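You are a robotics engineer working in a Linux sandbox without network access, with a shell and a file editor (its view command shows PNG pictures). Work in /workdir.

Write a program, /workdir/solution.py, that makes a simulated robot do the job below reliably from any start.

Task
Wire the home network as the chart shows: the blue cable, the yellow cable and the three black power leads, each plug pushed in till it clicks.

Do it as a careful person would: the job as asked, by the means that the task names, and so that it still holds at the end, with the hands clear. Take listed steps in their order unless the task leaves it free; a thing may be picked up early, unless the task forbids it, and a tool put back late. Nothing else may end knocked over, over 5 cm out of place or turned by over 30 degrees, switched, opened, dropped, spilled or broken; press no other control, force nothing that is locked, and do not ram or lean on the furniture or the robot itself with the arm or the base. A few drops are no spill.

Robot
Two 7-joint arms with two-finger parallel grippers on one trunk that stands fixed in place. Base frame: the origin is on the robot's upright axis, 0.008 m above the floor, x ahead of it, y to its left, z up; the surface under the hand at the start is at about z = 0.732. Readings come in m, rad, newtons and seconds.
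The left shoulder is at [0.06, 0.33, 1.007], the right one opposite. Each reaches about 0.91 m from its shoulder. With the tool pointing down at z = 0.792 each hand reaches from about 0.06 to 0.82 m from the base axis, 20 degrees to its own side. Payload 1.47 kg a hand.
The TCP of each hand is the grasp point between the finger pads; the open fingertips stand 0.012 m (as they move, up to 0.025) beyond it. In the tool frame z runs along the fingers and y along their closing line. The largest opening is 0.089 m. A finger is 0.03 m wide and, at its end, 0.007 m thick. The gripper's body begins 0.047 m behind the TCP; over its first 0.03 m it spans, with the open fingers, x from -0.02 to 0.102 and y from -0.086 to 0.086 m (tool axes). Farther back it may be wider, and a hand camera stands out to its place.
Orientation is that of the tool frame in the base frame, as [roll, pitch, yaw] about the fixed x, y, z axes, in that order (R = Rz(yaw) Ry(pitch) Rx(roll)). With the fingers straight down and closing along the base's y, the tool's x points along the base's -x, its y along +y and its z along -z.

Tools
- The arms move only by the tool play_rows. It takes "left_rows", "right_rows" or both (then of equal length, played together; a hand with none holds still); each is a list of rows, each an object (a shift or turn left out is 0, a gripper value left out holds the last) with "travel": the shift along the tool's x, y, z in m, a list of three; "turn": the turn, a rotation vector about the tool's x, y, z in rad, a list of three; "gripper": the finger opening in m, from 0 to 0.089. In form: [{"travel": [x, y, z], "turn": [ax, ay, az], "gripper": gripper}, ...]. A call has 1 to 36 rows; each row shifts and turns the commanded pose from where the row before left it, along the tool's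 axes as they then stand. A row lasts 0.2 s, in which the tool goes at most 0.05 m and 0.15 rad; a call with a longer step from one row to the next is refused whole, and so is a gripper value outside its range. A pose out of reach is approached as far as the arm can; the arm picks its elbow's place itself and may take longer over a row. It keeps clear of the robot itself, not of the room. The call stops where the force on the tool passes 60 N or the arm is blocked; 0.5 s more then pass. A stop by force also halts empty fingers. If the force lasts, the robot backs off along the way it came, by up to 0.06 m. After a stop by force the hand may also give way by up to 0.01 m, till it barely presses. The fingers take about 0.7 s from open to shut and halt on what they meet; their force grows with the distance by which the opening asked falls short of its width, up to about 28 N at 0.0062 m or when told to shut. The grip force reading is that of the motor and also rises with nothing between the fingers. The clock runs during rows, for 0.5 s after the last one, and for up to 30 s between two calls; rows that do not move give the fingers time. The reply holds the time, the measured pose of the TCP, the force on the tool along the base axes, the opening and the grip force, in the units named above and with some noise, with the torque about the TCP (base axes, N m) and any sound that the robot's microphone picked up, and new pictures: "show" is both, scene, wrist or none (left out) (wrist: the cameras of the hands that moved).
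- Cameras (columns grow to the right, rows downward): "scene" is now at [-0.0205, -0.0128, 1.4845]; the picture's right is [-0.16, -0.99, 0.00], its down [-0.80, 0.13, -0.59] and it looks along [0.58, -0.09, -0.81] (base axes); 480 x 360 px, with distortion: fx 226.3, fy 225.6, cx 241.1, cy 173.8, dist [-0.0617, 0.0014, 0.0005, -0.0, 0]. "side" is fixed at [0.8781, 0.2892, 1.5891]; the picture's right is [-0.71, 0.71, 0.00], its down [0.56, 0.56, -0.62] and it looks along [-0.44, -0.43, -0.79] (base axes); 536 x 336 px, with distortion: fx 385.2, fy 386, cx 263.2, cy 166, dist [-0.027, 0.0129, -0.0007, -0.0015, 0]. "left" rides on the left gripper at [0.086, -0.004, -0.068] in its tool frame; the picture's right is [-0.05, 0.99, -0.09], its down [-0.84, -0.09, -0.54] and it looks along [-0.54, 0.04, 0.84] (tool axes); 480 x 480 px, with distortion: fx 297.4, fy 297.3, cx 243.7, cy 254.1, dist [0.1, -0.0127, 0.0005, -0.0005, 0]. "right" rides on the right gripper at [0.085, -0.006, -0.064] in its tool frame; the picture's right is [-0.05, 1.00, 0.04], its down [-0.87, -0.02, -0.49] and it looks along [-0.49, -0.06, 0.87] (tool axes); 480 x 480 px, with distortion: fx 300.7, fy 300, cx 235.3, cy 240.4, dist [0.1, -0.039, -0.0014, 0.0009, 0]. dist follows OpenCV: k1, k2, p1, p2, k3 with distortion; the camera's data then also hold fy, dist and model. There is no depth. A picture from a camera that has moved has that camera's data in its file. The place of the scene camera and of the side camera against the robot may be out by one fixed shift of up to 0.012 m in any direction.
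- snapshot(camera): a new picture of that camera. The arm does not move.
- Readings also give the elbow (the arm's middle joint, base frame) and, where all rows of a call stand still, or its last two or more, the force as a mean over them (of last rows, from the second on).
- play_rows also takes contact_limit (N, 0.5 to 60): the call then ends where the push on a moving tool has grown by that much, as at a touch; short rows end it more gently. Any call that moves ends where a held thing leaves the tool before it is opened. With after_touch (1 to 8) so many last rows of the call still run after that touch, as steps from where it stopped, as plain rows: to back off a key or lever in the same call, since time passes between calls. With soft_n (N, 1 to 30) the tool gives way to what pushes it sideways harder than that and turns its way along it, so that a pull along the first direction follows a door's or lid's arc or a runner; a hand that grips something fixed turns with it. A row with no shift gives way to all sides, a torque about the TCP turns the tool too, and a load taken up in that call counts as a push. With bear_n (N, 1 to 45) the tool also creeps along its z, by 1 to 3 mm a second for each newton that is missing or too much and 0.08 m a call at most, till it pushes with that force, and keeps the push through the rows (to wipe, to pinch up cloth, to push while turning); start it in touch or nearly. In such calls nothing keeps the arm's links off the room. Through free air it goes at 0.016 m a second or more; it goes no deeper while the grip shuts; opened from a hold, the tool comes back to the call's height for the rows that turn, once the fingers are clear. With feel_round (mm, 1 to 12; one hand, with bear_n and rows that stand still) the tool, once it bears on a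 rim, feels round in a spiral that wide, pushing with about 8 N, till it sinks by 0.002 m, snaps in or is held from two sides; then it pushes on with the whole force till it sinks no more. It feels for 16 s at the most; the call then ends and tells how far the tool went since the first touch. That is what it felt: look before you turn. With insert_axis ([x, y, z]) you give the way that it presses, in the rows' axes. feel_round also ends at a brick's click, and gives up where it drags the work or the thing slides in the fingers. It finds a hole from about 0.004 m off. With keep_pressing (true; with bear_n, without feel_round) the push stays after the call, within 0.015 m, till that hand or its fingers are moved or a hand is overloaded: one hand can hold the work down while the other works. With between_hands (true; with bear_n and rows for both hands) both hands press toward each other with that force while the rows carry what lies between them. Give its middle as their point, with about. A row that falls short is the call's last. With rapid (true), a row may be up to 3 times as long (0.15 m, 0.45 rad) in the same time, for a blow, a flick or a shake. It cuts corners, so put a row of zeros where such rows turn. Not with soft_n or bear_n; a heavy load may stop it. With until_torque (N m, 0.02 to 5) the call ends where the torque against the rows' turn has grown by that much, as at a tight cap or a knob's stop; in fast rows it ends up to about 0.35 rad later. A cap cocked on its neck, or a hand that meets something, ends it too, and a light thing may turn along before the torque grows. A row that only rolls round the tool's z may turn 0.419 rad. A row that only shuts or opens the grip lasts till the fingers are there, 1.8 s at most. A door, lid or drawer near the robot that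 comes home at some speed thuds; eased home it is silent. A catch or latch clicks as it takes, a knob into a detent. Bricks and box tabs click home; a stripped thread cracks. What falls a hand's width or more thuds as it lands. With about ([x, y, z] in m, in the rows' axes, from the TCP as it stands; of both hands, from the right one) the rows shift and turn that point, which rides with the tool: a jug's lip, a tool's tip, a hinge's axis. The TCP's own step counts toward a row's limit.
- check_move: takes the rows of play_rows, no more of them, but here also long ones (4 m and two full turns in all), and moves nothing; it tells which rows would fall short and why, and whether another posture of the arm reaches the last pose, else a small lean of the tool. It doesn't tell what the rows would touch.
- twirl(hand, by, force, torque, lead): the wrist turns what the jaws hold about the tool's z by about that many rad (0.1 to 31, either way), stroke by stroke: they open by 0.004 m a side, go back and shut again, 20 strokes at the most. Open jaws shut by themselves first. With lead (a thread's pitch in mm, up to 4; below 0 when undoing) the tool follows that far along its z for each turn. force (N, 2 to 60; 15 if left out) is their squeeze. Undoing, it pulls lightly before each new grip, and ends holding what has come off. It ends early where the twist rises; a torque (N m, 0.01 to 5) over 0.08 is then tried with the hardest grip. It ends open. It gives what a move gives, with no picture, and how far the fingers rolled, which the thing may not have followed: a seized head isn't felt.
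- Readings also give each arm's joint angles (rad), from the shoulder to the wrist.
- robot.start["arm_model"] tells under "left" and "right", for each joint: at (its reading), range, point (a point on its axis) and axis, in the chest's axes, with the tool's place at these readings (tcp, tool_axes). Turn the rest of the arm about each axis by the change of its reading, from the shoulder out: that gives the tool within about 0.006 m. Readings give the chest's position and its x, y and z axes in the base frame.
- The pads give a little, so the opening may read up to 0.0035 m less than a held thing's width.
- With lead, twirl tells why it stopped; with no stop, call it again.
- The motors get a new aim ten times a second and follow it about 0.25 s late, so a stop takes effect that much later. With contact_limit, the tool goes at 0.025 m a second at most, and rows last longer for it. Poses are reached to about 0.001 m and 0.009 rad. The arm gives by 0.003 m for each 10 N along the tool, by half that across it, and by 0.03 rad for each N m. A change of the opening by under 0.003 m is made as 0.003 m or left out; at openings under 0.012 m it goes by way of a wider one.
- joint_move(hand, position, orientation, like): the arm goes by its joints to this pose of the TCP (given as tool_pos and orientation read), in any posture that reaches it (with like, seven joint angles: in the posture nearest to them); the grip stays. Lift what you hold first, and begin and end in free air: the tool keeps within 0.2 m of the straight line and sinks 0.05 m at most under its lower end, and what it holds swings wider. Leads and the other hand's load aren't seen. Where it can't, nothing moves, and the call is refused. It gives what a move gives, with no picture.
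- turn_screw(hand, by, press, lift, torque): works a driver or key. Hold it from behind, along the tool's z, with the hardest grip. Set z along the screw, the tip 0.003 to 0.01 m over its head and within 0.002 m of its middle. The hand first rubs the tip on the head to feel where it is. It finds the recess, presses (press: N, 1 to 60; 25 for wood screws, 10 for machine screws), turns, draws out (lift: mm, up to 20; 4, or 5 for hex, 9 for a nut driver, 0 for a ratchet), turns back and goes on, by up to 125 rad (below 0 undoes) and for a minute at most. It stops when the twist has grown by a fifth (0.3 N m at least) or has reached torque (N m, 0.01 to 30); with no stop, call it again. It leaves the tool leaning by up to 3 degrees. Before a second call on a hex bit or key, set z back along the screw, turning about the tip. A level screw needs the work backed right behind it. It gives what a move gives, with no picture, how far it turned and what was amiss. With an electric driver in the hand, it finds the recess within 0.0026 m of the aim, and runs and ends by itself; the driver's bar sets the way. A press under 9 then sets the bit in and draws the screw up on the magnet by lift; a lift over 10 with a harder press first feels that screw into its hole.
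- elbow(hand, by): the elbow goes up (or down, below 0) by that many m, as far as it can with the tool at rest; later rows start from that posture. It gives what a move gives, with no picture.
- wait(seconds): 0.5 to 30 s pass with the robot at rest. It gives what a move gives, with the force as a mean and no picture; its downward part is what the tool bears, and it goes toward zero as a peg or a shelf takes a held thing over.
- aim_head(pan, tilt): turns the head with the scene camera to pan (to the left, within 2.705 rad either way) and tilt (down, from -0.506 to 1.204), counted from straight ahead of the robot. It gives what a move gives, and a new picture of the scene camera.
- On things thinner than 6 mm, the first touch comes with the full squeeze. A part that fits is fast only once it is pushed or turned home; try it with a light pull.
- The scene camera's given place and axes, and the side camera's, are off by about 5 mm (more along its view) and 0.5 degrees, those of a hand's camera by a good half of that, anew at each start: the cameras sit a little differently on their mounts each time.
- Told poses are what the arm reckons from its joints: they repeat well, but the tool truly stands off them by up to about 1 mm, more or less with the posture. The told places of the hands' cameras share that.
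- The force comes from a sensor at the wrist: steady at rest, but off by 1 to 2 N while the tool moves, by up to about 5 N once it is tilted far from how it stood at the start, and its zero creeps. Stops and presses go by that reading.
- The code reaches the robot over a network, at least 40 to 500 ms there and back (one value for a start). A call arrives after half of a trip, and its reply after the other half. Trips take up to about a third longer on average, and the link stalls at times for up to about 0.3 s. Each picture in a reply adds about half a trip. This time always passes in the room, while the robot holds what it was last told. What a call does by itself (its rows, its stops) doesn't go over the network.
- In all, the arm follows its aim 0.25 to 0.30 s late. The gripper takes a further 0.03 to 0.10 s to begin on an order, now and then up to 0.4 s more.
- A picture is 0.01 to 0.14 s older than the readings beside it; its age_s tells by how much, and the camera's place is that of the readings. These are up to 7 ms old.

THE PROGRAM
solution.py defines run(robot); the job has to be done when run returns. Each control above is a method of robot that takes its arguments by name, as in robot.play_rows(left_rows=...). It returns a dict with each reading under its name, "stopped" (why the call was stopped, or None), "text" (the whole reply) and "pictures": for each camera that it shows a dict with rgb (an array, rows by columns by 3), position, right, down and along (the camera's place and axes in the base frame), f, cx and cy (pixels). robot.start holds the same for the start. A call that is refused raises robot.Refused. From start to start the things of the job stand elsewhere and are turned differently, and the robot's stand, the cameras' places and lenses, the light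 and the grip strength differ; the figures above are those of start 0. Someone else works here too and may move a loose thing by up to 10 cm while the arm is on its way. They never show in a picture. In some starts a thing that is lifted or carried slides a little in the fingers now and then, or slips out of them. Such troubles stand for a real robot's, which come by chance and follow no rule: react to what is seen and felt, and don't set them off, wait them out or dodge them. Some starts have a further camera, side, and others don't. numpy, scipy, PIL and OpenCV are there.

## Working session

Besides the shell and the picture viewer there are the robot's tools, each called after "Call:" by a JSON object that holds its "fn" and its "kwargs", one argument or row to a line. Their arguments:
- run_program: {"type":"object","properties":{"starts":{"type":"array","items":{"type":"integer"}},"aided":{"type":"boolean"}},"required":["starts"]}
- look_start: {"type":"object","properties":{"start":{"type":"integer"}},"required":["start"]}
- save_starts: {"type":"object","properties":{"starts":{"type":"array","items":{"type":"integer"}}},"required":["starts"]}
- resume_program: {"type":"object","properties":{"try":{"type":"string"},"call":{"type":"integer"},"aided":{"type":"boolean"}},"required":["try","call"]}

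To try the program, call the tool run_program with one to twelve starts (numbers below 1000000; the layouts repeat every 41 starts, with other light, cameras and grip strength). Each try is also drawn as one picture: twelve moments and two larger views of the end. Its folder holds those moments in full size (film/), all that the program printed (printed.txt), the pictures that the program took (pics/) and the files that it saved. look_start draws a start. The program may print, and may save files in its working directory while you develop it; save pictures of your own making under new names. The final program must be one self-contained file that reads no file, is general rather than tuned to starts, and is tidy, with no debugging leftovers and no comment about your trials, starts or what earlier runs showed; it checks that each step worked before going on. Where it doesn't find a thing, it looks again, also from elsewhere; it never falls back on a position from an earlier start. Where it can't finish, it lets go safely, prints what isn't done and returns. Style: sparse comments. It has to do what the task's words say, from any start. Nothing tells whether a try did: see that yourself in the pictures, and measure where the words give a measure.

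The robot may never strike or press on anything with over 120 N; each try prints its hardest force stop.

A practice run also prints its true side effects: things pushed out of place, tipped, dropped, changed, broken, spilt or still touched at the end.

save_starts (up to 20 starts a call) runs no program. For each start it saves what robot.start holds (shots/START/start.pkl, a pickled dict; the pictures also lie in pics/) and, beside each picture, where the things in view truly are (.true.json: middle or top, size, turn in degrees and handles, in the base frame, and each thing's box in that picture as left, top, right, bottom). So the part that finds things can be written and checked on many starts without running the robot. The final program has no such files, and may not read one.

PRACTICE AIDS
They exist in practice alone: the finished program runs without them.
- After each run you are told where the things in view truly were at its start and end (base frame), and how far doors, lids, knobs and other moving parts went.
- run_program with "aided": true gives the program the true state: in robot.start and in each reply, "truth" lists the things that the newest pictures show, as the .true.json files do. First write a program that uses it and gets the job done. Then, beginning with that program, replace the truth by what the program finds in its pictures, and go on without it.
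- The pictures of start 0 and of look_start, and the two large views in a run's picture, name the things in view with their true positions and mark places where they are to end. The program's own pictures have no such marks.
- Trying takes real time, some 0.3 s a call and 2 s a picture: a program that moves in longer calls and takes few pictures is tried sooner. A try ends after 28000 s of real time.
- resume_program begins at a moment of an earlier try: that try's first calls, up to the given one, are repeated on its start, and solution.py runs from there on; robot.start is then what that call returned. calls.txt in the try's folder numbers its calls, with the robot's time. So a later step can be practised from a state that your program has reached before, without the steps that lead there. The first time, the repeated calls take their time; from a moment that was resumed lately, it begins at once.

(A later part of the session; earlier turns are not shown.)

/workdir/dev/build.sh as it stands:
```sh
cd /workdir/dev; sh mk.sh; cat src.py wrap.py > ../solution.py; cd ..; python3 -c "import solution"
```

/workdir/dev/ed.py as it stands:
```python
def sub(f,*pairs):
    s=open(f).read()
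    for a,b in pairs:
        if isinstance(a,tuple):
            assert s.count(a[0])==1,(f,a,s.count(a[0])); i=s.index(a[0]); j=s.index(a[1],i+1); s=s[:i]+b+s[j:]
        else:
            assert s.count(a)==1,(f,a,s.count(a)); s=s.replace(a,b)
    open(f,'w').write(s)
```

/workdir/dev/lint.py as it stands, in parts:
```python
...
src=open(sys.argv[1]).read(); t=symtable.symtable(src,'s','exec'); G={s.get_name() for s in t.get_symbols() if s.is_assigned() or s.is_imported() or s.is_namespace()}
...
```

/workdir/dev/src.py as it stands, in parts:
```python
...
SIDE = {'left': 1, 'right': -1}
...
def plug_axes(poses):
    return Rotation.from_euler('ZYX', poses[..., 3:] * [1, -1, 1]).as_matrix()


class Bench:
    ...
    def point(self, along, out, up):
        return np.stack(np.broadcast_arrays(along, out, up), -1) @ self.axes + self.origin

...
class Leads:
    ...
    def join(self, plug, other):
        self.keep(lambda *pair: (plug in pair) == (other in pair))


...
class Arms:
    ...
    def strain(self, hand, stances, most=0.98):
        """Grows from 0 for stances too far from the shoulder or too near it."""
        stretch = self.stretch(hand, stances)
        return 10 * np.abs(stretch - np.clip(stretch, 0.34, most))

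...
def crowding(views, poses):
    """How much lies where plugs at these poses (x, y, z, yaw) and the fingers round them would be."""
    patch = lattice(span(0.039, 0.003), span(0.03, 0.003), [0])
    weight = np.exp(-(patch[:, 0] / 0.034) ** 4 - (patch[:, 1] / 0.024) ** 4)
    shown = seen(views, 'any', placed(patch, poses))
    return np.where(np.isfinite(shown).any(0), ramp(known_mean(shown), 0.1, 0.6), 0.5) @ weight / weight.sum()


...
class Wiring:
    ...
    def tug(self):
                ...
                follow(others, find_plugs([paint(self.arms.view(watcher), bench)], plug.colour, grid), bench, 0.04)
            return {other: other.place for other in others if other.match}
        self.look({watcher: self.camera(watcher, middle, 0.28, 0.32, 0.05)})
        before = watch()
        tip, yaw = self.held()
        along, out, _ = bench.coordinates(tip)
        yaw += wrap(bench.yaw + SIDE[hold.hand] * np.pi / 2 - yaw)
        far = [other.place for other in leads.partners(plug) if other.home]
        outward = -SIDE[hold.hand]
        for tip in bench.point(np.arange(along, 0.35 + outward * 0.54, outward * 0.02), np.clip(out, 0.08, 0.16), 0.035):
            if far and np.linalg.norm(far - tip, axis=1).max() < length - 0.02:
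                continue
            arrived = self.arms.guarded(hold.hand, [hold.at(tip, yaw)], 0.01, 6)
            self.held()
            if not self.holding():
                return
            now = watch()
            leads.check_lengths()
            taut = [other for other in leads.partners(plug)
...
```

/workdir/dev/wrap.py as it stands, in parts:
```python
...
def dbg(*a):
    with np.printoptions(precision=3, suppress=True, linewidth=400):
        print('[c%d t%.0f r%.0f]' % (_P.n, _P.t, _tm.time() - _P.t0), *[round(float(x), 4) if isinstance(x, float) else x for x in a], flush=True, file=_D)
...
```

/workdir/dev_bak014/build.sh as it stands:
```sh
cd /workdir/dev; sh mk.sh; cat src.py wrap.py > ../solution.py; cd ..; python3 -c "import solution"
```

```bash
cd /workdir/dev; cat mk.sh; cat p1_cam.py p2_row.py p3_chart.py
```

```text
cd /workdir/dev; cat p[0-9]_*.py > src.py
"""Wires the home network as its chart shows."""
import itertools
from contextlib import suppress
from dataclasses import dataclass

import cv2
import numpy as np
from scipy import ndimage
from scipy.optimize import least_squares, linear_sum_assignment
from scipy.spatial.transform import Rotation

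HANDS = ('left', 'right')
SIDE = {'left': 1, 'right': -1}
OTHER = {'left': 'right', 'right': 'left'}
UP = np.array([0.0, 0.0, 1.0])
FINGERS_DOWN = np.diag([-1.0, 1.0, -1.0])
OPEN = 0.089


class Stuck(Exception):
    """The job can't go on."""


# ---------------------------------------------------------------- geometry

def unit(v):
    return v / (np.linalg.norm(v, axis=-1, keepdims=True) + 1e-12)


def wrap(a):
    return (a + np.pi) % (2 * np.pi) - np.pi


def heading(yaw):
    return np.stack([np.cos(yaw), np.sin(yaw), np.zeros_like(yaw)], -1)


def tool_axes(yaw, tilt=0.0, lean=0.0):
    """Fingers down, pointing by tilt toward the heading yaw and by lean to its left; the camera is behind them."""
    return Rotation.from_euler('ZXY', np.stack(np.broadcast_arrays(yaw, lean, -tilt), -1)).as_matrix() @ FINGERS_DOWN


def stance(point, yaw, tilt=0.0, lean=0.0, of=(0, 0, 0)):
    """The hand's x, y, z, yaw, tilt, lean that put the tool frame's point `of` at `point`."""
    place = point - (tool_axes(yaw, tilt, lean) @ np.array(of, float)[..., None])[..., 0]
    return np.stack(np.broadcast_arrays(*place.T, yaw, tilt, lean), -1)


def tool_pose(reading, hand):
    return (np.array(reading[hand + '_tool_pos'], float),
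            Rotation.from_euler('xyz', reading[hand + '_orientation']).as_matrix())


def tip_reach(opening):
    return np.interp(opening, [0, 0.015, 0.026, 0.045, 0.07, OPEN], [0.0243, 0.0248, 0.0245, 0.0233, 0.0185, 0.012])


def span(reach, step):
    n = int(round(reach / step))
    return np.arange(-n, n + 1) * step


def lattice(*axes):
    return np.stack(np.meshgrid(*axes, indexing='ij'), -1).reshape(-1, len(axes))


def climb(score, start, steps, rounds):
    """Maximises score, which rates many parameter rows at once, on ever finer grids."""
    best, steps = np.array(start, float), np.array(steps, float)
    moves = lattice(*[[0, -1, 1] if s else [0] for s in steps])
    value = -np.inf
    for _ in range(rounds):
        for _ in range(6):
            values = score(best + moves * steps)
            k = int(values.argmax())
            best, value = best + moves[k] * steps, float(values[k])
            if k == 0:
                break
        steps = steps / 2
    return best, value


def placed(points, poses):
    """Points under poses given as rows of x, y, z, yaw."""
    c, s = np.cos(poses[:, 3:4]), np.sin(poses[:, 3:4])
    x, y, z = np.moveaxis(points, -1, 0)
    return np.stack([poses[:, :1] + c * x - s * y, poses[:, 1:2] + s * x + c * y, poses[:, 2:3] + z], -1)


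def count_near(places, points, reach):
    return sum(np.linalg.norm(points - place, axis=-1) < reach for place in places)


def disc(radius):
    r = span(np.floor(radius), 1)
    return (np.hypot(r[:, None], r[None]) <= radius).astype(np.uint8)


def blur(image, sigma):
    return cv2.GaussianBlur(image, (0, 0), sigma)


# ---------------------------------------------------------------- cameras

def read_pixels(image, uv, outside=0.0):
    uv = np.asarray(uv, np.float32)
    flat = uv.reshape(-1, 2)
    rows = np.pad(flat, ((0, -len(flat) % 1024), (0, 0))).reshape(-1, 1024, 2)
    got = cv2.remap(image, rows, None, cv2.INTER_LINEAR, borderValue=(outside,) * 4)
    return got.reshape((-1,) + image.shape[2:])[:len(flat)].reshape(uv.shape[:-1] + image.shape[2:])


class View:
    """A hand camera's picture. shift corrects the camera's told place, in tool axes; cast, its colours."""

    def __init__(self, reading, hand, shift=(0, 0, 0), cast=1.0):
        picture = reading['pictures'][hand]
        self.hand = hand
        self.tcp, self.tool = tool_pose(reading, hand)
        self.opening = reading[hand + '_grip_width']
        self.rgb = (np.asarray(picture['rgb']) / cast).astype(np.float32)
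        self.grey = self.rgb.mean(2)
        self.eye = np.array(picture['position'], float) + self.tool @ np.array(shift, float)
        u, _, vt = np.linalg.svd(np.array([picture[k] for k in ('right', 'down', 'along')], float))
        self.axes = u @ vt
        self.focal = picture['f'], picture.get('fy', picture['f'])
        self.centre = picture['cx'], picture['cy']
        self.dist = [float(k) for k in picture.get('dist', np.zeros(5))]
        self.clear = self._beside_fingers()

    def pixel(self, points):
        c = (np.asarray(points) - self.eye) @ self.axes.T
        depth = np.maximum(c[..., 2], 0.002)
        x, y = c[..., 0] / depth, c[..., 1] / depth
        shrink = np.minimum(1, 1.6 / np.maximum(np.hypot(x, y), 1e-6))
        x, y = x * shrink, y * shrink
        r = x * x + y * y
        k1, k2, p1, p2, k3 = self.dist
        gain = 1 + r * (k1 + r * (k2 + r * k3))
        u = (x * gain + 2 * p1 * x * y + p2 * (r + 2 * x * x)) / shrink
        v = (y * gain + 2 * p2 * x * y + p1 * (r + 2 * y * y)) / shrink
        return np.stack([self.focal[0] * u + self.centre[0], self.focal[1] * v + self.centre[1]], -1)

    def _beside_fingers(self):
        mask = np.ones(self.grey.shape, np.uint8)
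        y, z = self.opening / 2, tip_reach(self.opening)
        for side in (1, -1):
            for box in (([-0.0175, 0.0175], [y - 0.001, y + 0.010], [z - 0.04, z + 0.001]),
                        ([-0.0185, 0.0185], [y + 0.001, y + 0.017], [z - 0.04, z - 0.011]),
                        ([-0.02, 0.02], [y - 0.004, y + 0.03], [z - 0.055, z - 0.036]),
                        ([-0.02, 0.02], [0.0, 0.09], [z - 0.085, z - 0.055])):
                corners = np.clip(self.pixel((lattice(*box) * [1, side, 1]) @ self.tool.T + self.tcp), -2e4, 2e4)
                cv2.fillConvexPoly(mask, cv2.convexHull(corners.astype(np.int32)), 0)
        return mask.astype(bool)

    def masked(self, image):
        clear = self.clear if image.ndim == 2 else self.clear[..., None]
        return np.where(clear, image, np.nan).astype(np.float32)

    def brightness(self, sigma):
        return self.masked(np.log(blur(self.grey, sigma) + 12))

    def at(self, image, points):
        return read_pixels(image, self.pixel(points), np.nan)


def finger_edges(opening):
    """Points on the fingers' outline in the tool frame, with the outline's tangents and outward directions."""
    y, z = opening / 2, tip_reach(opening)
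    edges = (((-0.0152, y, z - 0.02), (-0.0152, y, z - 0.005), (-1, 0, 0), 10),
             ((-0.011, y, z - 0.0005), (0.011, y, z - 0.0005), (0, 0, 1), 14),
             ((0.015, y + 0.003, z - 0.0011), (0.015, y + 0.006, z - 0.0011), (0, 0, 1), 5),
             ((0.015, y + 0.0071, z - 0.015), (0.015, y + 0.0071, z - 0.003), (0, 1, 0), 12))
    rows = [np.array([p, np.subtract(b, a), out]) * [1, side, 1]
            for side in (1, -1) for a, b, out, n in edges for p in np.linspace(a, b, n)]
    return np.moveaxis(np.array(rows), 1, 0)


def colour_cast(view):
    """The camera's gain for each colour, going by the open fingers' grey pads, which the table lights warmly."""
    pads = lattice(span(0.01, 0.002), [-OPEN / 2, OPEN / 2], np.arange(-0.02, 0.008, 0.002)) @ view.tool.T + view.tcp
    colour = (np.nanmedian(view.at(blur(view.rgb, 1.5), pads), 0) + 0.5) / [1.03, 1, 0.94]
    return colour / colour.mean()


def camera_shift(view):
    """How far the camera truly sits from its told place, going by the open fingers; and the fit's quality."""
    points, tangent, outward = finger_edges(view.opening) @ view.tool.T
    points = points + view.tcp
    uv = view.pixel(points)
    normal = unit((view.pixel(points + 0.01 * tangent) - uv)[:, ::-1] * [1, -1])
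    normal *= np.sign(((view.pixel(points + 1e-4 * outward) - uv) * normal).sum(1))[:, None]
    light = np.log(blur(view.grey, 1) + 10)
    shifts = lattice(span(0.009, 0.00075), span(0.009, 0.00075), span(0.018, 0.0015)) @ view.axes
    uv = view.pixel(points - shifts[:, None])
    contrast = np.clip(read_pixels(light, uv + 2 * normal) - read_pixels(light, uv - 2 * normal), -0.5, 0.5)
    shift = shifts[contrast.mean(1).argmax()]
    across, soft = span(4, 0.25), blur(view.grey, 0.7)
    for _ in range(2):
        uv = view.pixel(points - shift)
        profile = read_pixels(soft, uv[:, None] + across[:, None] * normal[:, None])
        slope = np.maximum(np.gradient(profile, axis=1), 0) ** 3
        found = uv + ((slope * across).sum(1) / (slope.sum(1) + 1e-9))[:, None] * normal
        weight = np.clip((profile[:, -1] - profile[:, 0]) / 30, 0, 1)
        fit = least_squares(lambda mm: ((view.pixel(points - mm / 1000) - found) * normal).sum(1) * weight,
                            shift * 1000, loss='cauchy', f_scale=0.4)
        shift = fit.x / 1000
    return shift, float(np.mean((np.abs(fit.fun) < 0.8) & (weight > 0.4)))


# ---------------------------------------------------------------- the row of devices

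# Row frame: origin at the first socket, x into the devices, y to the left, z up.
SOCKET_Y = -0.001 * np.array([0, 60, 154, 197.8, 241.5, 287.2, 383, 430.8, 478.6, 574.5, 620.1, 660, 700])
SOCKET_ROUND = np.array([1, 0, 0, 0, 0, 1, 1, 1, 1, 1, 0, 0, 0], bool)
SOCKET_DEVICE = np.array([0, 0, 1, 1, 1, 1, 2, 2, 2, 3, 3, 3, 3])
DEVICE_Y = -0.001 * np.array([[-30, 98], [127, 316], [356, 506], [552, 723]])
SOCKET_HEIGHT = 0.0445
DEVICE_TOP = 0.026


def body_pairs():
    """Pairs of points of which the first looks brighter: the white devices against their surroundings."""
    tv, modem, battery, router = DEVICE_Y
    pairs = []
    for white, other in ((modem, tv), (router, battery)):
        for y, far in zip(np.linspace(white[0] - 0.015, white[1] + 0.015, 5),
                          np.linspace(other[0] - 0.015, other[1] + 0.015, 5)):
            pairs += [((0, y, 0.012), (-0.002, y, -0.03)), ((0, y, 0.005), (0, far, 0.005)),
                      ((0.03, y, DEVICE_TOP), (0.03, far, DEVICE_TOP))]
        for y, out in ((white[0], 1), (white[1], -1)):
            pairs += [((x, y - out * 0.012, z), (x, y + out * 0.035, z)) for x, z in ((0, 0), (0.03, DEVICE_TOP))]
    pairs += [((-0.03, y, -SOCKET_HEIGHT), (-0.002, y, -0.03)) for y in np.linspace(0.02, -0.71, 14)]
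    return np.array(pairs)


def socket_pairs(index, margin):
    """Pairs of points across the rim of a socket's dark hole."""
    if SOCKET_ROUND[index]:
        out = heading(np.arange(12) * np.pi / 6)[:, :2]
        rim = 0.0033 * out
    else:
        out = np.repeat([[1, 0], [-1, 0], [0, 1], [0, -1]], 3, 0)
        rim = (out + out[:, ::-1] * np.tile([-0.6, 0, 0.6], 4)[:, None]) * [0.0066, 0.0049]
    pairs = np.stack([rim + margin * out, rim - margin * out], 1) + [SOCKET_Y[index], 0]
    return np.pad(pairs, ((0, 0), (0, 0), (1, 0)))


def contrast(views, images, pairs, poses, cap):
    """For each pose and pair: the capped contrast summed over the views, and how many views show it."""
    points = placed(pairs.reshape(-1, 3), poses)
    total, count = 0, 0
    for view, image in zip(views, images):
        values = view.at(image, points)
        step = np.clip(values[:, 0::2] - values[:, 1::2], -cap, cap) / cap
        total, count = total + np.nan_to_num(step), count + np.isfinite(step)
    return total, count


def pair_score(views, sigma, pairs, cap):
    images = [v.brightness(sigma) for v in views]

    def score(poses):
        total, count = contrast(views, images, pairs, poses, cap)
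        return (total / np.maximum(count, 1)).mean(1)
    return score


def find_row(views):
    """The row's pose (x, y, z, yaw) from distant views, and how well its sockets match."""
    bodies = pair_score(views, 3.0, body_pairs(), 0.6)
    poses = lattice(np.arange(0.42, 0.9, 0.012), span(0.32, 0.02), [0.785], span(0.42, 0.03))
    poses[:, :3] -= heading(poses[:, 3] + np.pi / 2) * SOCKET_Y[-1] / 2
    values = np.concatenate([bodies(part) for part in np.array_split(poses, 16)])
    holes = pair_score(views, 0.8, np.concatenate([socket_pairs(i, 0.0025) for i in range(len(SOCKET_Y))]), 0.5)

    def both(p):
        return holes(p) + 0.5 * bodies(p)
    found = []
    for k in np.argsort(-values)[:3]:
        rough, _ = climb(bodies, poses[k], [0.006, 0.01, 0, 0.015], 2)
        near = lattice(span(0.018, 0.003), span(0.024, 0.004), span(0.008, 0.008), span(0.03, 0.01))
        near[:, 0] += near[:, 3] * SOCKET_Y[-1] / 2 - near[:, 2]
        near = rough + near
        for j in np.argsort(-both(near))[:4]:
            found.append(climb(both, near[j], [0.002, 0.002, 0.002, 0.005], 3))
    pose = max(found, key=lambda f: f[1])[0]
    return pose, float(holes(pose[None])[0])


def find_sockets(views, row, device):
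    """The places of one device's sockets from close views, and how well each matches."""
    members = np.flatnonzero(SOCKET_DEVICE == device)
    middle = np.array([0, SOCKET_Y[members].mean(), 0])
    whole = pair_score(views, 1.5, np.concatenate([socket_pairs(i, 0.002) for i in members]) - middle, 0.5)
    near = np.r_[placed(middle, row[None])[0, 0], row[3]] + lattice(
        span(0.028, 0.002), span(0.026, 0.002), span(0.016, 0.002), span(0.03, 0.03))
    values = np.concatenate([whole(part) for part in np.array_split(near, 8)])
    pose, _ = climb(whole, near[values.argmax()], [0.001, 0.001, 0.001, 0.015], 2)
    places, matches = [], []
    for i in members:
        own = np.array([0, SOCKET_Y[i], 0])
        guess = np.r_[placed(own - middle, pose[None])[0, 0], pose[3]]
        guess, match = climb(pair_score(views, 1.0, socket_pairs(i, 0.0015) - own, 0.4), guess, [0.001] * 3 + [0], 1)
        guess, _ = climb(pair_score(views, 1.0, socket_pairs(i, 0.0007) - own, 1.5), guess, [0.0006] * 3 + [0], 4)
        places.append(guess[:3])
        matches.append(match)
    return np.array(places), np.array(matches)


# ---------------------------------------------------------------- the chart

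def chart_sheet(view, row):
    """The chart's ink, per colour channel, as seen square on at about a millimetre a pixel."""
    soft = blur(view.rgb, 0.6)
    ink = 1 - soft / (cv2.morphologyEx(blur(view.rgb, 1.2), cv2.MORPH_CLOSE, disc(8)) + 1)
    ink *= view.clear[..., None]
    middle = placed(np.array([0.23, SOCKET_Y[-1] / 2, 0.09]), row[None])[0, 0]
    down, along = np.meshgrid(span(0.14, 0.001), span(0.37, 0.001), indexing='ij')

    def sheet(image, yaw, lean):
        upward = UP * np.cos(lean) + heading(yaw) * np.sin(lean)
        points = middle + along[..., None] * heading(yaw - np.pi / 2) - down[..., None] * upward
        return np.nan_to_num(view.at(image, points))

    strokes = np.clip(ink.max(2) - 0.2, 0, None)

    def straightness(poses):
        return np.array([sum((np.diff(flat.sum(k)) ** 2).sum() for k in (0, 1))
                         for flat in (sheet(strokes, *pose) for pose in poses)])
    poses = lattice(row[3] + span(0.24, 0.08), 0.3 + span(0.1, 0.1))
    return sheet(ink, *climb(straightness, poses[straightness(poses).argmax()], [0.04, 0.05], 3)[0])


def read_chart(view, row):
    """The chart's connections as (colour, socket, socket), or None if it isn't legible."""
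    sheet = chart_sheet(view, row)
    ink, count = sheet.max(2), len(SOCKET_Y)
    solid = blur(cv2.erode(ink, np.ones((5, 5), np.uint8)), 1.0)
    peaks = solid * (solid == ndimage.maximum_filter1d(solid, 17, axis=1))
    top = int(np.sort(peaks, axis=1)[:, -count].argmax())
    squares = np.sort(np.argsort(peaks[top])[-count:])
    if peaks[top, squares].min() < 0.25:
        return None
    ends = {}
    for socket, x in enumerate(squares):
        leg = ink[top:, max(x - 3, 0):x + 4].max(1) > 0.3
        length = int(np.r_[ndimage.maximum_filter1d(leg, 17), False].argmin()) - 8
        if length > 15:
            ends[socket] = top + length - 2
    links = []
    for a, b in itertools.combinations(ends, 2):
        if abs(ends[a] - ends[b]) <= 5:
            y = (ends[a] + ends[b]) // 2
            bar = sheet[y - 3:y + 4, squares[a]:squares[b]].max(0)
            red, _, blue = np.median(bar, 0)
            colour = 'yellow' if blue > red + 0.22 else 'blue' if red > blue + 0.22 else 'black'
            links.append((np.mean(bar.max(1) > 0.3), colour, a, b))
    wiring = []
    for drawn, colour, a, b in sorted(links, reverse=True):
        if drawn > 0.7 and a in ends and b in ends and SOCKET_ROUND[a] == SOCKET_ROUND[b] == (colour == 'black'):
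            wiring.append((colour, a, b))
            del ends[a], ends[b]
    return wiring if sorted(w[0] for w in wiring) == ['black'] * 3 + ['blue', 'yellow'] else None
```

```bash
cd /workdir/dev; cat p4_plugs.py; awk 'length>120 && !/dbg/ {print FILENAME": "FNR": "$0}' p*_*.py
```

```text
# ---------------------------------------------------------------- the table and the cables

MIDDLE, LEFT_EDGE, FRONT_EDGE = 0.32, -0.11, 0.313      # in table coordinates
# Where plugs are sought, each with its least match: the table, on cords, in the air, on the devices, the next table.
SEARCHES = ((0.2, -0.13, 0.86, 0.004, 0.34, 0.007), (0.55, -0.13, 0.86, 0.01, 0.32, 0.018),
            (0.6, -0.13, 0.86, 0.04, 0.32, 0.03), (0.62, -0.13, 0.86, -0.08, 0.01, 0.078),
            (0.55, 0.84, 1.1, -0.05, 0.34, 0.007))


@dataclass(frozen=True)
class Kind:
    half: tuple     # half the length, width and height of a plug's body
    nose: float     # length of its metal end
    relief: float   # radius of its strain relief
    cord: float     # radius of the cord
    length: float   # from plug to plug when taut


KINDS = {'black': Kind((0.014, 0.006, 0.006), 0.009, 0.0033, 0.00175, 0.563),
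         'yellow': Kind((0.0145, 0.0075, 0.0065), 0.012, 0.004, 0.0025, 0.444),
         'blue': Kind((0.0145, 0.0075, 0.0065), 0.012, 0.004, 0.0025, 0.604)}


@dataclass(eq=False)
class Plug:
    colour: str
    pose: np.ndarray = None     # middle of the body, then yaw, pitch and roll
    match: float = 0.0          # 0 while it isn't seen
    trusted: np.ndarray = None  # its pose when it was last held or seen well
    end: str = None             # which end of its cable it was at first
    home: float = None          # where along the row it was first seen
    socket: int = None
    seated: bool = False
    tries: int = 0              # to plug it in
    shifts: int = 0             # tries to get it out of the way
    rolls: int = 0              # quarter turns about its axis that it needs, either way
    caught: bool = False        # its cord hooks another on the way to the socket

    @property
    def kind(self):
        return KINDS[self.colour]

    @property
    def place(self):
        return self.pose[:3]

    @property
    def axis(self):
        return plug_axes(self.pose)[:, 0]

    @property
    def tip(self):
        return self.place + self.axis * (self.kind.half[0] + self.kind.nose)


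def plug_axes(poses):
    return Rotation.from_euler('ZYX', poses[..., 3:] * [1, -1, 1]).as_matrix()


class Bench:
    """Table coordinates: along the row from its first socket, out from the devices' faces, up from the table."""

    def __init__(self, row, table):
        self.row, self.yaw, self.table = row, row[3], table
        self.origin = np.r_[row[:2], table]
        self.along, self.out = heading(self.yaw - np.pi / 2), -heading(self.yaw)
        self.axes = np.array([self.along, self.out, UP])

    def point(self, along, out, up):
        return np.stack(np.broadcast_arrays(along, out, up), -1) @ self.axes + self.origin

    def grid(self, first, last, near, far, up):
        return self.point(np.arange(first, last, 0.002), np.arange(near, far, 0.002)[:, None], up)

    def coordinates(self, points):
        return np.moveaxis((points - self.origin) @ self.axes.T, -1, 0)

    def margin(self, points):
        """How far points are inside the table's free edges."""
        along, out, _ = self.coordinates(points)
        return np.minimum(along - LEFT_EDGE, FRONT_EDGE - out)


def ramp(value, low, high):
    return np.clip((value - low) / (high - low), 0, 1)


def paint(view, bench):
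    """Gives the view a map, from 0 to 1, for each cable colour and one for anything that isn't bare table."""
    red, green, blue = np.moveaxis(blur(view.rgb, 0.8) + 3, 2, 0)
    pale, warm = 2 * blue / (red + green), (red - blue) / (red + blue + 6)
    top = bench.point(*lattice(np.arange(-0.08, 0.78, 0.01), np.arange(0.02, 0.29, 0.01), [0]).T)
    usual = view.at(view.masked(np.dstack([pale, warm, red])), top)
    usual = usual[np.isfinite(usual[:, 0])]
    usual_pale, usual_warm, usual_red = np.median(usual, 0) if len(usual) else (0.75, 0.15, 140)
    width = int(np.clip(0.016 * view.focal[0] / (view.eye[2] - bench.table), 8, 60))
    ground = cv2.medianBlur(np.minimum(red, 255).astype(np.uint8), 9)[1::3, 1::3]
    ground = cv2.resize(cv2.morphologyEx(ground, cv2.MORPH_CLOSE, disc(0.65 * width)), red.shape[::-1])
    ground = np.minimum(blur(ground.astype(np.float32), width / 4), 1.2 * usual_red)
    tint = cv2.medianBlur((128 + 127 * warm).astype(np.uint8), 4 * width + 1) / 127 - 128 / 127
    grey = ramp(tint - warm, 0, 0.1)
    maps = {'yellow': ramp(pale / usual_pale, 0.9, 0.45), 'blue': ramp(warm, -0.06, -0.28)}
    maps['black'] = (ramp(red / ground - 0.2 * grey, 0.54, 0.28) * ramp(warm, -0.22, -0.1)
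                     * ramp(warm, usual_warm + 0.17, usual_warm + 0.03))
    for colour, other in itertools.permutations(('yellow', 'blue')):    # a cord lying on a plug doesn't cut it in two
        on_top = cv2.dilate(np.maximum(maps[other], maps['black']), disc(0.1 * width + 1))
        whole = cv2.morphologyEx(maps[colour], cv2.MORPH_CLOSE, disc(0.35 * width))
        maps[colour] = np.maximum(maps[colour], np.minimum(on_top, whole))
    maps['any'] = np.max([*maps.values(), ramp(red / ground, 0.6, 0.4), ramp(grey, 0.6, 1)], 0)
    view.maps = {name: view.masked(image) for name, image in maps.items()}
    return view


def seen(views, name, points):
    return np.array([view.at(view.maps[name], points) for view in views])


def known_mean(values, axis=0):
    return np.nansum(values, axis) / np.maximum(np.isfinite(values).sum(axis), 1)


def occupied(views, points):
    """Low where at least one view sees the bare table through the point."""
    return np.nan_to_num(np.fmin.reduce(seen(views, 'any', points), 0), nan=0.5)


def outline_match(views, colour, poses, margin):
    """How well the outlines of a plug's body at these poses fit the views, up to about 1."""
    half, rounding = np.array(KINDS[colour].half), 0.0015
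    centre, axes = poses[:, :3], np.moveaxis(plug_axes(poses), 2, 0)
    steps, fills = [], []
    for view in views:
        points, normals = [], []
        for i, stops in enumerate((np.linspace(-0.85, 0.85, 7), (-0.7, -0.55, 0.55, 0.7), (0,))):
            normal = unit(np.cross(axes[i], centre - view.eye))
            rim = rounding * normal + sum(np.sign((normal * axes[j]).sum(1, keepdims=True))
                                          * (half[j] - rounding) * axes[j] for j in range(3) if j != i)
            points += [centre + stop * half[i] * axes[i] + side * rim for stop in stops for side in (1, -1)]
            normals += [normal, -normal] * len(stops)
        points, normals = np.array(points), np.array(normals) * margin
        inside, outside = view.at(view.maps[colour], np.array([points - normals, points + normals]))
        steps.append(inside - outside)
        fills.append(view.at(view.maps[colour], centre + span(0.01, 0.005)[:, None, None] * axes[0]))
    steps = known_mean(np.array(steps))
    sides, ends = steps[:14].mean(0), steps[14:].mean(0)
    return (sides + ends + 2 * np.minimum(sides, 1.5 * ends)) / 4 * known_mean(np.array(fills)).mean(0)


def tail_match(views, colour, pose):
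    """How much the views show a strain relief and a cord behind a body at this pose."""
    kind, (ahead, left, _) = KINDS[colour], plug_axes(pose).T
    rear = pose[:3] - ahead * kind.half[0]
    back, side = lattice(np.arange(0.004, 0.0091, 0.001), span(kind.relief * 0.7, kind.relief * 0.35)).T
    relief = known_mean(seen(views, colour, rear - back[:, None] * ahead + side[:, None] * left)).mean()
    fan = unit(span(0.6, 0.1)[:, None] * left - ahead)
    cord = rear - 0.009 * ahead + fan[:, None] * np.arange(0.003, 0.016, 0.002)[:, None]
    return relief + known_mean(seen(views, colour, cord)).mean(1).max() / 2


def fit_plug(views, colour, place, heights, close):
    """The plug that best fits the views near place. Only close views tell its pitch and roll."""
    def score(margin):
        return lambda p: outline_match(views, colour, p, margin) - 0.05 * np.abs(p[:, 4:]).sum(1)
    poses = np.r_[place, 0, 0, 0] + lattice(
        span(0.006, 0.003), span(0.006, 0.003), heights, np.arange(12) * np.pi / 12, [0], [0])
    ends = known_mean(seen(views, colour, placed(lattice([-0.022, -0.019, 0.019, 0.022], [0], [0]), poses)))
    pose = poses[(score(0.003)(poses) * (0.3 + ends.reshape(-1, 2, 2).mean(2).max(1))).argmax()]
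    pose, match = climb(score(0.002), pose, [0.002, 0.002, 0.002 * close, 0.13, 0, 0], 2)
    if close:
        pose, match = climb(score(0.0015), pose, [0.001, 0.001, 0.002, 0.05, 0.15, 0.25], 1)
        pose, _ = climb(score(0.0007), pose, [0.0005, 0.0005, 0.001, 0.025, 0.06, 0.12], 3)
    turned = np.r_[pose[:3], wrap(pose[3] + np.pi), -pose[4:]]
    tails = [tail_match(views, colour, p) for p in (pose, turned)]
    beyond = placed(lattice(np.arange(0.03, 0.05, 0.003), span(0.004, 0.002), [0]), np.array([pose, turned]))
    stripe = known_mean(seen(views, colour, beyond)).mean(1).max()
    match *= (0.6 + 0.4 * ramp(max(tails), 0.4, 1.0)) * (1 - 0.6 * ramp(stripe, 0.75, 0.9) * (match < 0.5))
    return Plug(colour, (pose, turned)[int(np.argmax(tails))], match)


def find_plugs(views, colour, grid, close=False):
    """Plugs of a colour, the best first, near the points of a level grid 0.002 m fine."""
    shown, plugs = known_mean(seen(views, colour, grid)).astype(np.float32), []
    while len(plugs) < 40:
        blobs = blur(shown, 1.8)
        if blobs.max() < 0.5:
            break
        place = grid.reshape(-1, 3)[blobs.argmax()]
        showing = [view for view in views if np.isfinite(view.at(view.maps[colour], place))] or views
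        plugs.append(fit_plug(showing, colour, place, [-0.004, 0, 0.004, 0.008] if close else [0], close))
        ahead, aside, _ = np.moveaxis(np.abs((grid - plugs[-1].place) @ plug_axes(plugs[-1].pose * [1, 1, 1, 1, 0, 0])), 2, 0)
        shown[(ahead < 0.018) & (aside < 0.007) | (np.linalg.norm(grid - place, axis=2) < 0.003)] = 0
    return distinct(plugs)


def distinct(plugs):
    plugs = sorted(plugs, key=lambda p: -p.match)
    return [p for i, p in enumerate(plugs)
            if p.match > 0.2 and all(np.linalg.norm((p.place - q.place)[:2]) > 0.0105 for q in plugs[:i])]


def settle(views, bench, plug):
    """Refits a plug that lies about flat on the table as lying exactly so."""
    rest, pitch = bench.table + plug.kind.half[2], abs(plug.pose[4])
    if plug.place[2] - rest + 0.008 * pitch < 0.002:
        plug.pose, _ = climb(lambda poses: outline_match(views, plug.colour, poses, 0.0008),
                             np.r_[plug.pose[:2], rest, plug.pose[3], 0, 0], [0.0006, 0.0006, 0, 0.02, 0, 0], 3)
    else:
        plug.pose[2] = max(plug.pose[2], rest + 0.01 * pitch)


def in_socket(views, bench, colour, mouth):
    """How clearly a plug stands out of the socket, up to 1."""
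    near = sorted(views, key=lambda view: np.linalg.norm(view.eye - mouth))[:4]
    body = mouth + np.arange(0.016, 0.033, 0.002)[:, None] * bench.out
    left, middle, right = known_mean(seen(near, colour, body + span(0.016, 0.016)[:, None, None] * bench.along)).mean(1)
    return middle - min(left, right)


def follow(plugs, found, bench, within=1.0):
    """Gives each known plug the pose of the found one that most likely is it. Returns pairs that may be mixed up."""
    def doubt(plug, other):
        if plug.pose is None:
            return 0.36 + 0.3 * ramp(SIDE[plug.end] * (bench.coordinates(other.place)[0] - MIDDLE), -0.05, 0.1)
        distance = np.linalg.norm(plug.place - other.place)
        change = distance + 0.02 * abs(wrap(plug.pose[3] - other.pose[3]))
        return 0.12 + 0.06 * np.log1p(change / 0.003) + (distance > within)
    costs = np.array([[doubt(plug, other) - other.match for other in found] + [0] * len(plugs) for plug in plugs])
    chosen = linear_sum_assignment(costs)[1]
    for plug, j in zip(plugs, chosen):
        plug.pose, plug.match = (found[j].pose, found[j].match) if j < len(found) else (plug.pose, 0.0)
    own = costs[:, chosen]
    return [(plugs[i], plugs[j]) for i, j in itertools.combinations(range(len(plugs)), 2)
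            if plugs[i].end == plugs[j].end and own[i, j] + own[j, i] - own[i, i] - own[j, j] < 0.06]


class Leads:
    """What is known of which plugs share a cord: the orders of the right ends that may match the left ends."""

    def __init__(self, plugs):
        self.left, right = ([plug for plug in plugs if plug.end == end] for end in HANDS)
        self.orders = [order for order in itertools.permutations(right)
                       if all(a.colour == b.colour for a, b in zip(self.left, order))]

    def pairs(self):
        return list(zip(self.left, self.orders[0]))

    def partners(self, plug):
        return list({pair[pair[0] is plug]: 0 for order in self.orders for pair in zip(self.left, order) if plug in pair})

    def mix(self, a, b):
        for order in list(self.orders):
            i, j = map((self.left if a.end == 'left' else order).index, (a, b))
            swapped = tuple(order[{i: j, j: i}.get(k, k)] for k in range(len(order)))
            if swapped not in self.orders:
                self.orders.append(swapped)

    def keep(self, possible):
        """Keeps the orders whose pairs are all possible. If there is none, loose plugs must have been mixed up."""
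        for _ in range(3):
            kept = [order for order in self.orders if all(map(possible, self.left, order))]
            if kept:
                self.orders = kept
                return
            for a, b in itertools.combinations(self.left + list(self.orders[0]), 2):
                if (a.colour, a.end) == (b.colour, b.end) and not a.seated and not b.seated:
                    self.mix(a, b)

    def check_lengths(self):
        self.keep(lambda a, b: min(a.match, b.match) < 0.5 or np.linalg.norm(a.place - b.place) < a.kind.length + 0.012)

    def join(self, plug, other):
        self.keep(lambda *pair: (plug in pair) == (other in pair))


def trace_cord(views, bench, plug, length):
    """Points along a plug's cord, as rows of x, y, z and the cord's heading."""
    point, yaw = plug.place - plug.axis * (plug.kind.half[0] + 0.009), plug.pose[3] + np.pi
    turns, steps, path, gap = span(0.77, 0.07), np.arange(0.004, 0.021, 0.002), [], 0
    while len(path) * 0.008 < length and gap < 4:
        point[2] = max(bench.table + plug.kind.cord, point[2] - 0.001)
        probes = point + heading(yaw + turns)[:, None] * steps[:, None]
        shown = np.average(known_mean(seen(views, plug.colour, probes)), 1, 0.028 - steps)
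        best = (shown - 0.3 * turns ** 2).argmax()
        gap = gap + 1 if shown[best] < 0.25 else 0
        yaw += turns[best]
        point = point + 0.008 * heading(yaw)
        path.append(np.r_[point, yaw])
    return np.array(path[:len(path) - gap]).reshape(-1, 4)


def fit_cord(views, bench, colour, spot, swing=0.3):
    """The piece of cord near a spot (x, y, z, heading), which may hang above the table; and its match."""
    side, up, turn = lattice(span(0.007, 0.0005), np.arange(0.002, 0.025, 0.002), span(swing, 0.1)).T
    poses = np.c_[spot[:2] + side[:, None] * heading(spot[3] + np.pi / 2)[:2], bench.table + up, spot[3] + turn]
    shown = known_mean(seen(views, colour, placed(lattice(span(0.014, 0.002), span(0.001, 0.001), [0]), poses))).mean(1)
    best = (shown - 15 * np.abs(side) - 3 * up).argmax()
    return poses[best], shown[best]
p4_plugs.py: 192:         ahead, aside, _ = np.moveaxis(np.abs((grid - plugs[-1].place) @ plug_axes(plugs[-1].pose * [1, 1, 1, 1, 0, 0])), 2, 0)
p4_plugs.py: 250:         return list({pair[pair[0] is plug]: 0 for order in self.orders for pair in zip(self.left, order) if plug in pair})
p6_plan.py: 10: PRESSES = ((9, (0.1, -0.08)), (17,), (22,), (26,), (12, (0.2, -0.17, 0.1)), (24,), (31,), (19, (0.1, -0.08)), (38,), (45,))
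p7_job.py: 147:             down = stances[(crowding(self.views, np.c_[spots, stances[:, 3]]) + self.arms.strain(hand, stances)).argmin()]
p7_job.py: 536:         for tip in bench.point(np.arange(along, 0.35 + outward * 0.54, outward * 0.02), np.clip(out, 0.08, 0.16), 0.035):
```

```bash
cd /workdir/dev; cat > /tmp/e.py <<'EOF'
from ed import sub
sub('p4_plugs.py',
("""        ahead, aside, _ = np.moveaxis(np.abs((grid - plugs[-1].place) @ plug_axes(plugs[-1].pose * [1, 1, 1, 1, 0, 0])), 2, 0)
""","""        level = plug_axes(plugs[-1].pose * [1, 1, 1, 1, 0, 0])
        ahead, aside, _ = np.moveaxis(np.abs((grid - plugs[-1].place) @ level), 2, 0)
"""),
("""        return list({pair[pair[0] is plug]: 0 for order in self.orders for pair in zip(self.left, order) if plug in pair})
""","""        pairs = [pair for order in self.orders for pair in zip(self.left, order) if plug in pair]
        return list(dict.fromkeys(right if left is plug else left for left, right in pairs))
"""))
sub('p6_plan.py',
("""PRESSES = ((9, (0.1, -0.08)), (17,), (22,), (26,), (12, (0.2, -0.17, 0.1)), (24,), (31,), (19, (0.1, -0.08)), (38,), (45,))
""","""PRESSES = ((9, (0.1, -0.08)), (17,), (22,), (26,),
           (12, (0.2, -0.17, 0.1)), (24,), (31,),
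           (19, (0.1, -0.08)), (38,), (45,))
"""))
sub('p7_job.py',
("""            down = stances[(crowding(self.views, np.c_[spots, stances[:, 3]]) + self.arms.strain(hand, stances)).argmin()]
""","""            cost = crowding(self.views, np.c_[spots, stances[:, 3]]) + self.arms.strain(hand, stances)
            down = stances[cost.argmin()]
"""),
("""        outward = -SIDE[hold.hand]
        for tip in bench.point(np.arange(along, 0.35 + outward * 0.54, outward * 0.02), np.clip(out, 0.08, 0.16), 0.035):
""","""        outward, out = -SIDE[hold.hand], np.clip(out, 0.08, 0.16)
        for tip in bench.point(np.arange(along, 0.35 + outward * 0.54, outward * 0.02), out, 0.035):
"""))
EOF
PYTHONPATH=. python3 /tmp/e.py && sh build.sh
cat > strip.py <<'EOF'
import re
out=[l for l in open('/workdir/dev/src.py') if not (l.lstrip().startswith('dbg(') or l.rstrip().endswith('# dbg'))]
s=''.join(out)
assert not re.search(r'\b(dbg|truly)\(|[^s ] ?tell\(',s)
compile(s,'final','exec')
open('/workdir/dev/final.py','w').write(s)
print(len(out),'lines')
EOF
python3 strip.py; python3 lint.py final.py; grep -n -E "dbg|tell\(|truly\(" final.py; cat lint.py | head -40
```

```text
1691 lines
unused edges in finger_edges
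unused out in body_pairs
unused rim in outline_match
unused doubt in follow
unused own in follow
unused end in genexpr
unused along in clearance
unused out in clearance
unused up in clearance
unused x in find_devices
unused y in find_devices
unused z in find_devices
unused tilt in find_devices
unused aside in measure_sockets
unused rest in measure_sockets
unused aside in survey
unused rest in survey
unused least in survey
unused before in tug
unused came in tug
unused at_risk in stranded
unused globals {'run'}
unused methods []
long []
import ast,builtins,sys,symtable
src=open(sys.argv[1]).read(); t=symtable.symtable(src,'s','exec'); G={s.get_name() for s in t.get_symbols() if s.is_assigned() or s.is_imported() or s.is_namespace()}
used=set()
def walk(x):
    for s in x.get_symbols():
        if s.is_global() and s.is_referenced():
            used.add(s.get_name())
            if s.get_name() not in G and not hasattr(builtins,s.get_name()): print('undefined',s.get_name(),'in',x.get_name())
        if x.get_type()=='function' and s.is_local() and s.is_assigned() and not s.is_referenced() and s.get_name()!='_' and not any(s.get_name() in c.get_identifiers() for c in x.get_children()): print('unused',s.get_name(),'in',x.get_name())
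    for c in x.get_children(): walk(c)
walk(t); print('unused globals',G-used)
T=ast.parse(src); A={n.attr for n in ast.walk(T) if isinstance(n,ast.Attribute) and isinstance(n.ctx,ast.Load)}
print('unused methods',[f.name for c in T.body if isinstance(c,ast.ClassDef) for f in c.body if isinstance(f,ast.FunctionDef) and f.name not in A and f.name[0]!='_'])
print('long',[i+1 for i,l in enumerate(src.split('\n')) if len(l)>120 and 'dbg' not in l])
```

```bash
cd /workdir/dev; sh build.sh; grep -c astray ../solution.py; ls ../runs | tail -3
```

```text
2
025_start91
025_start93
025_start98
```

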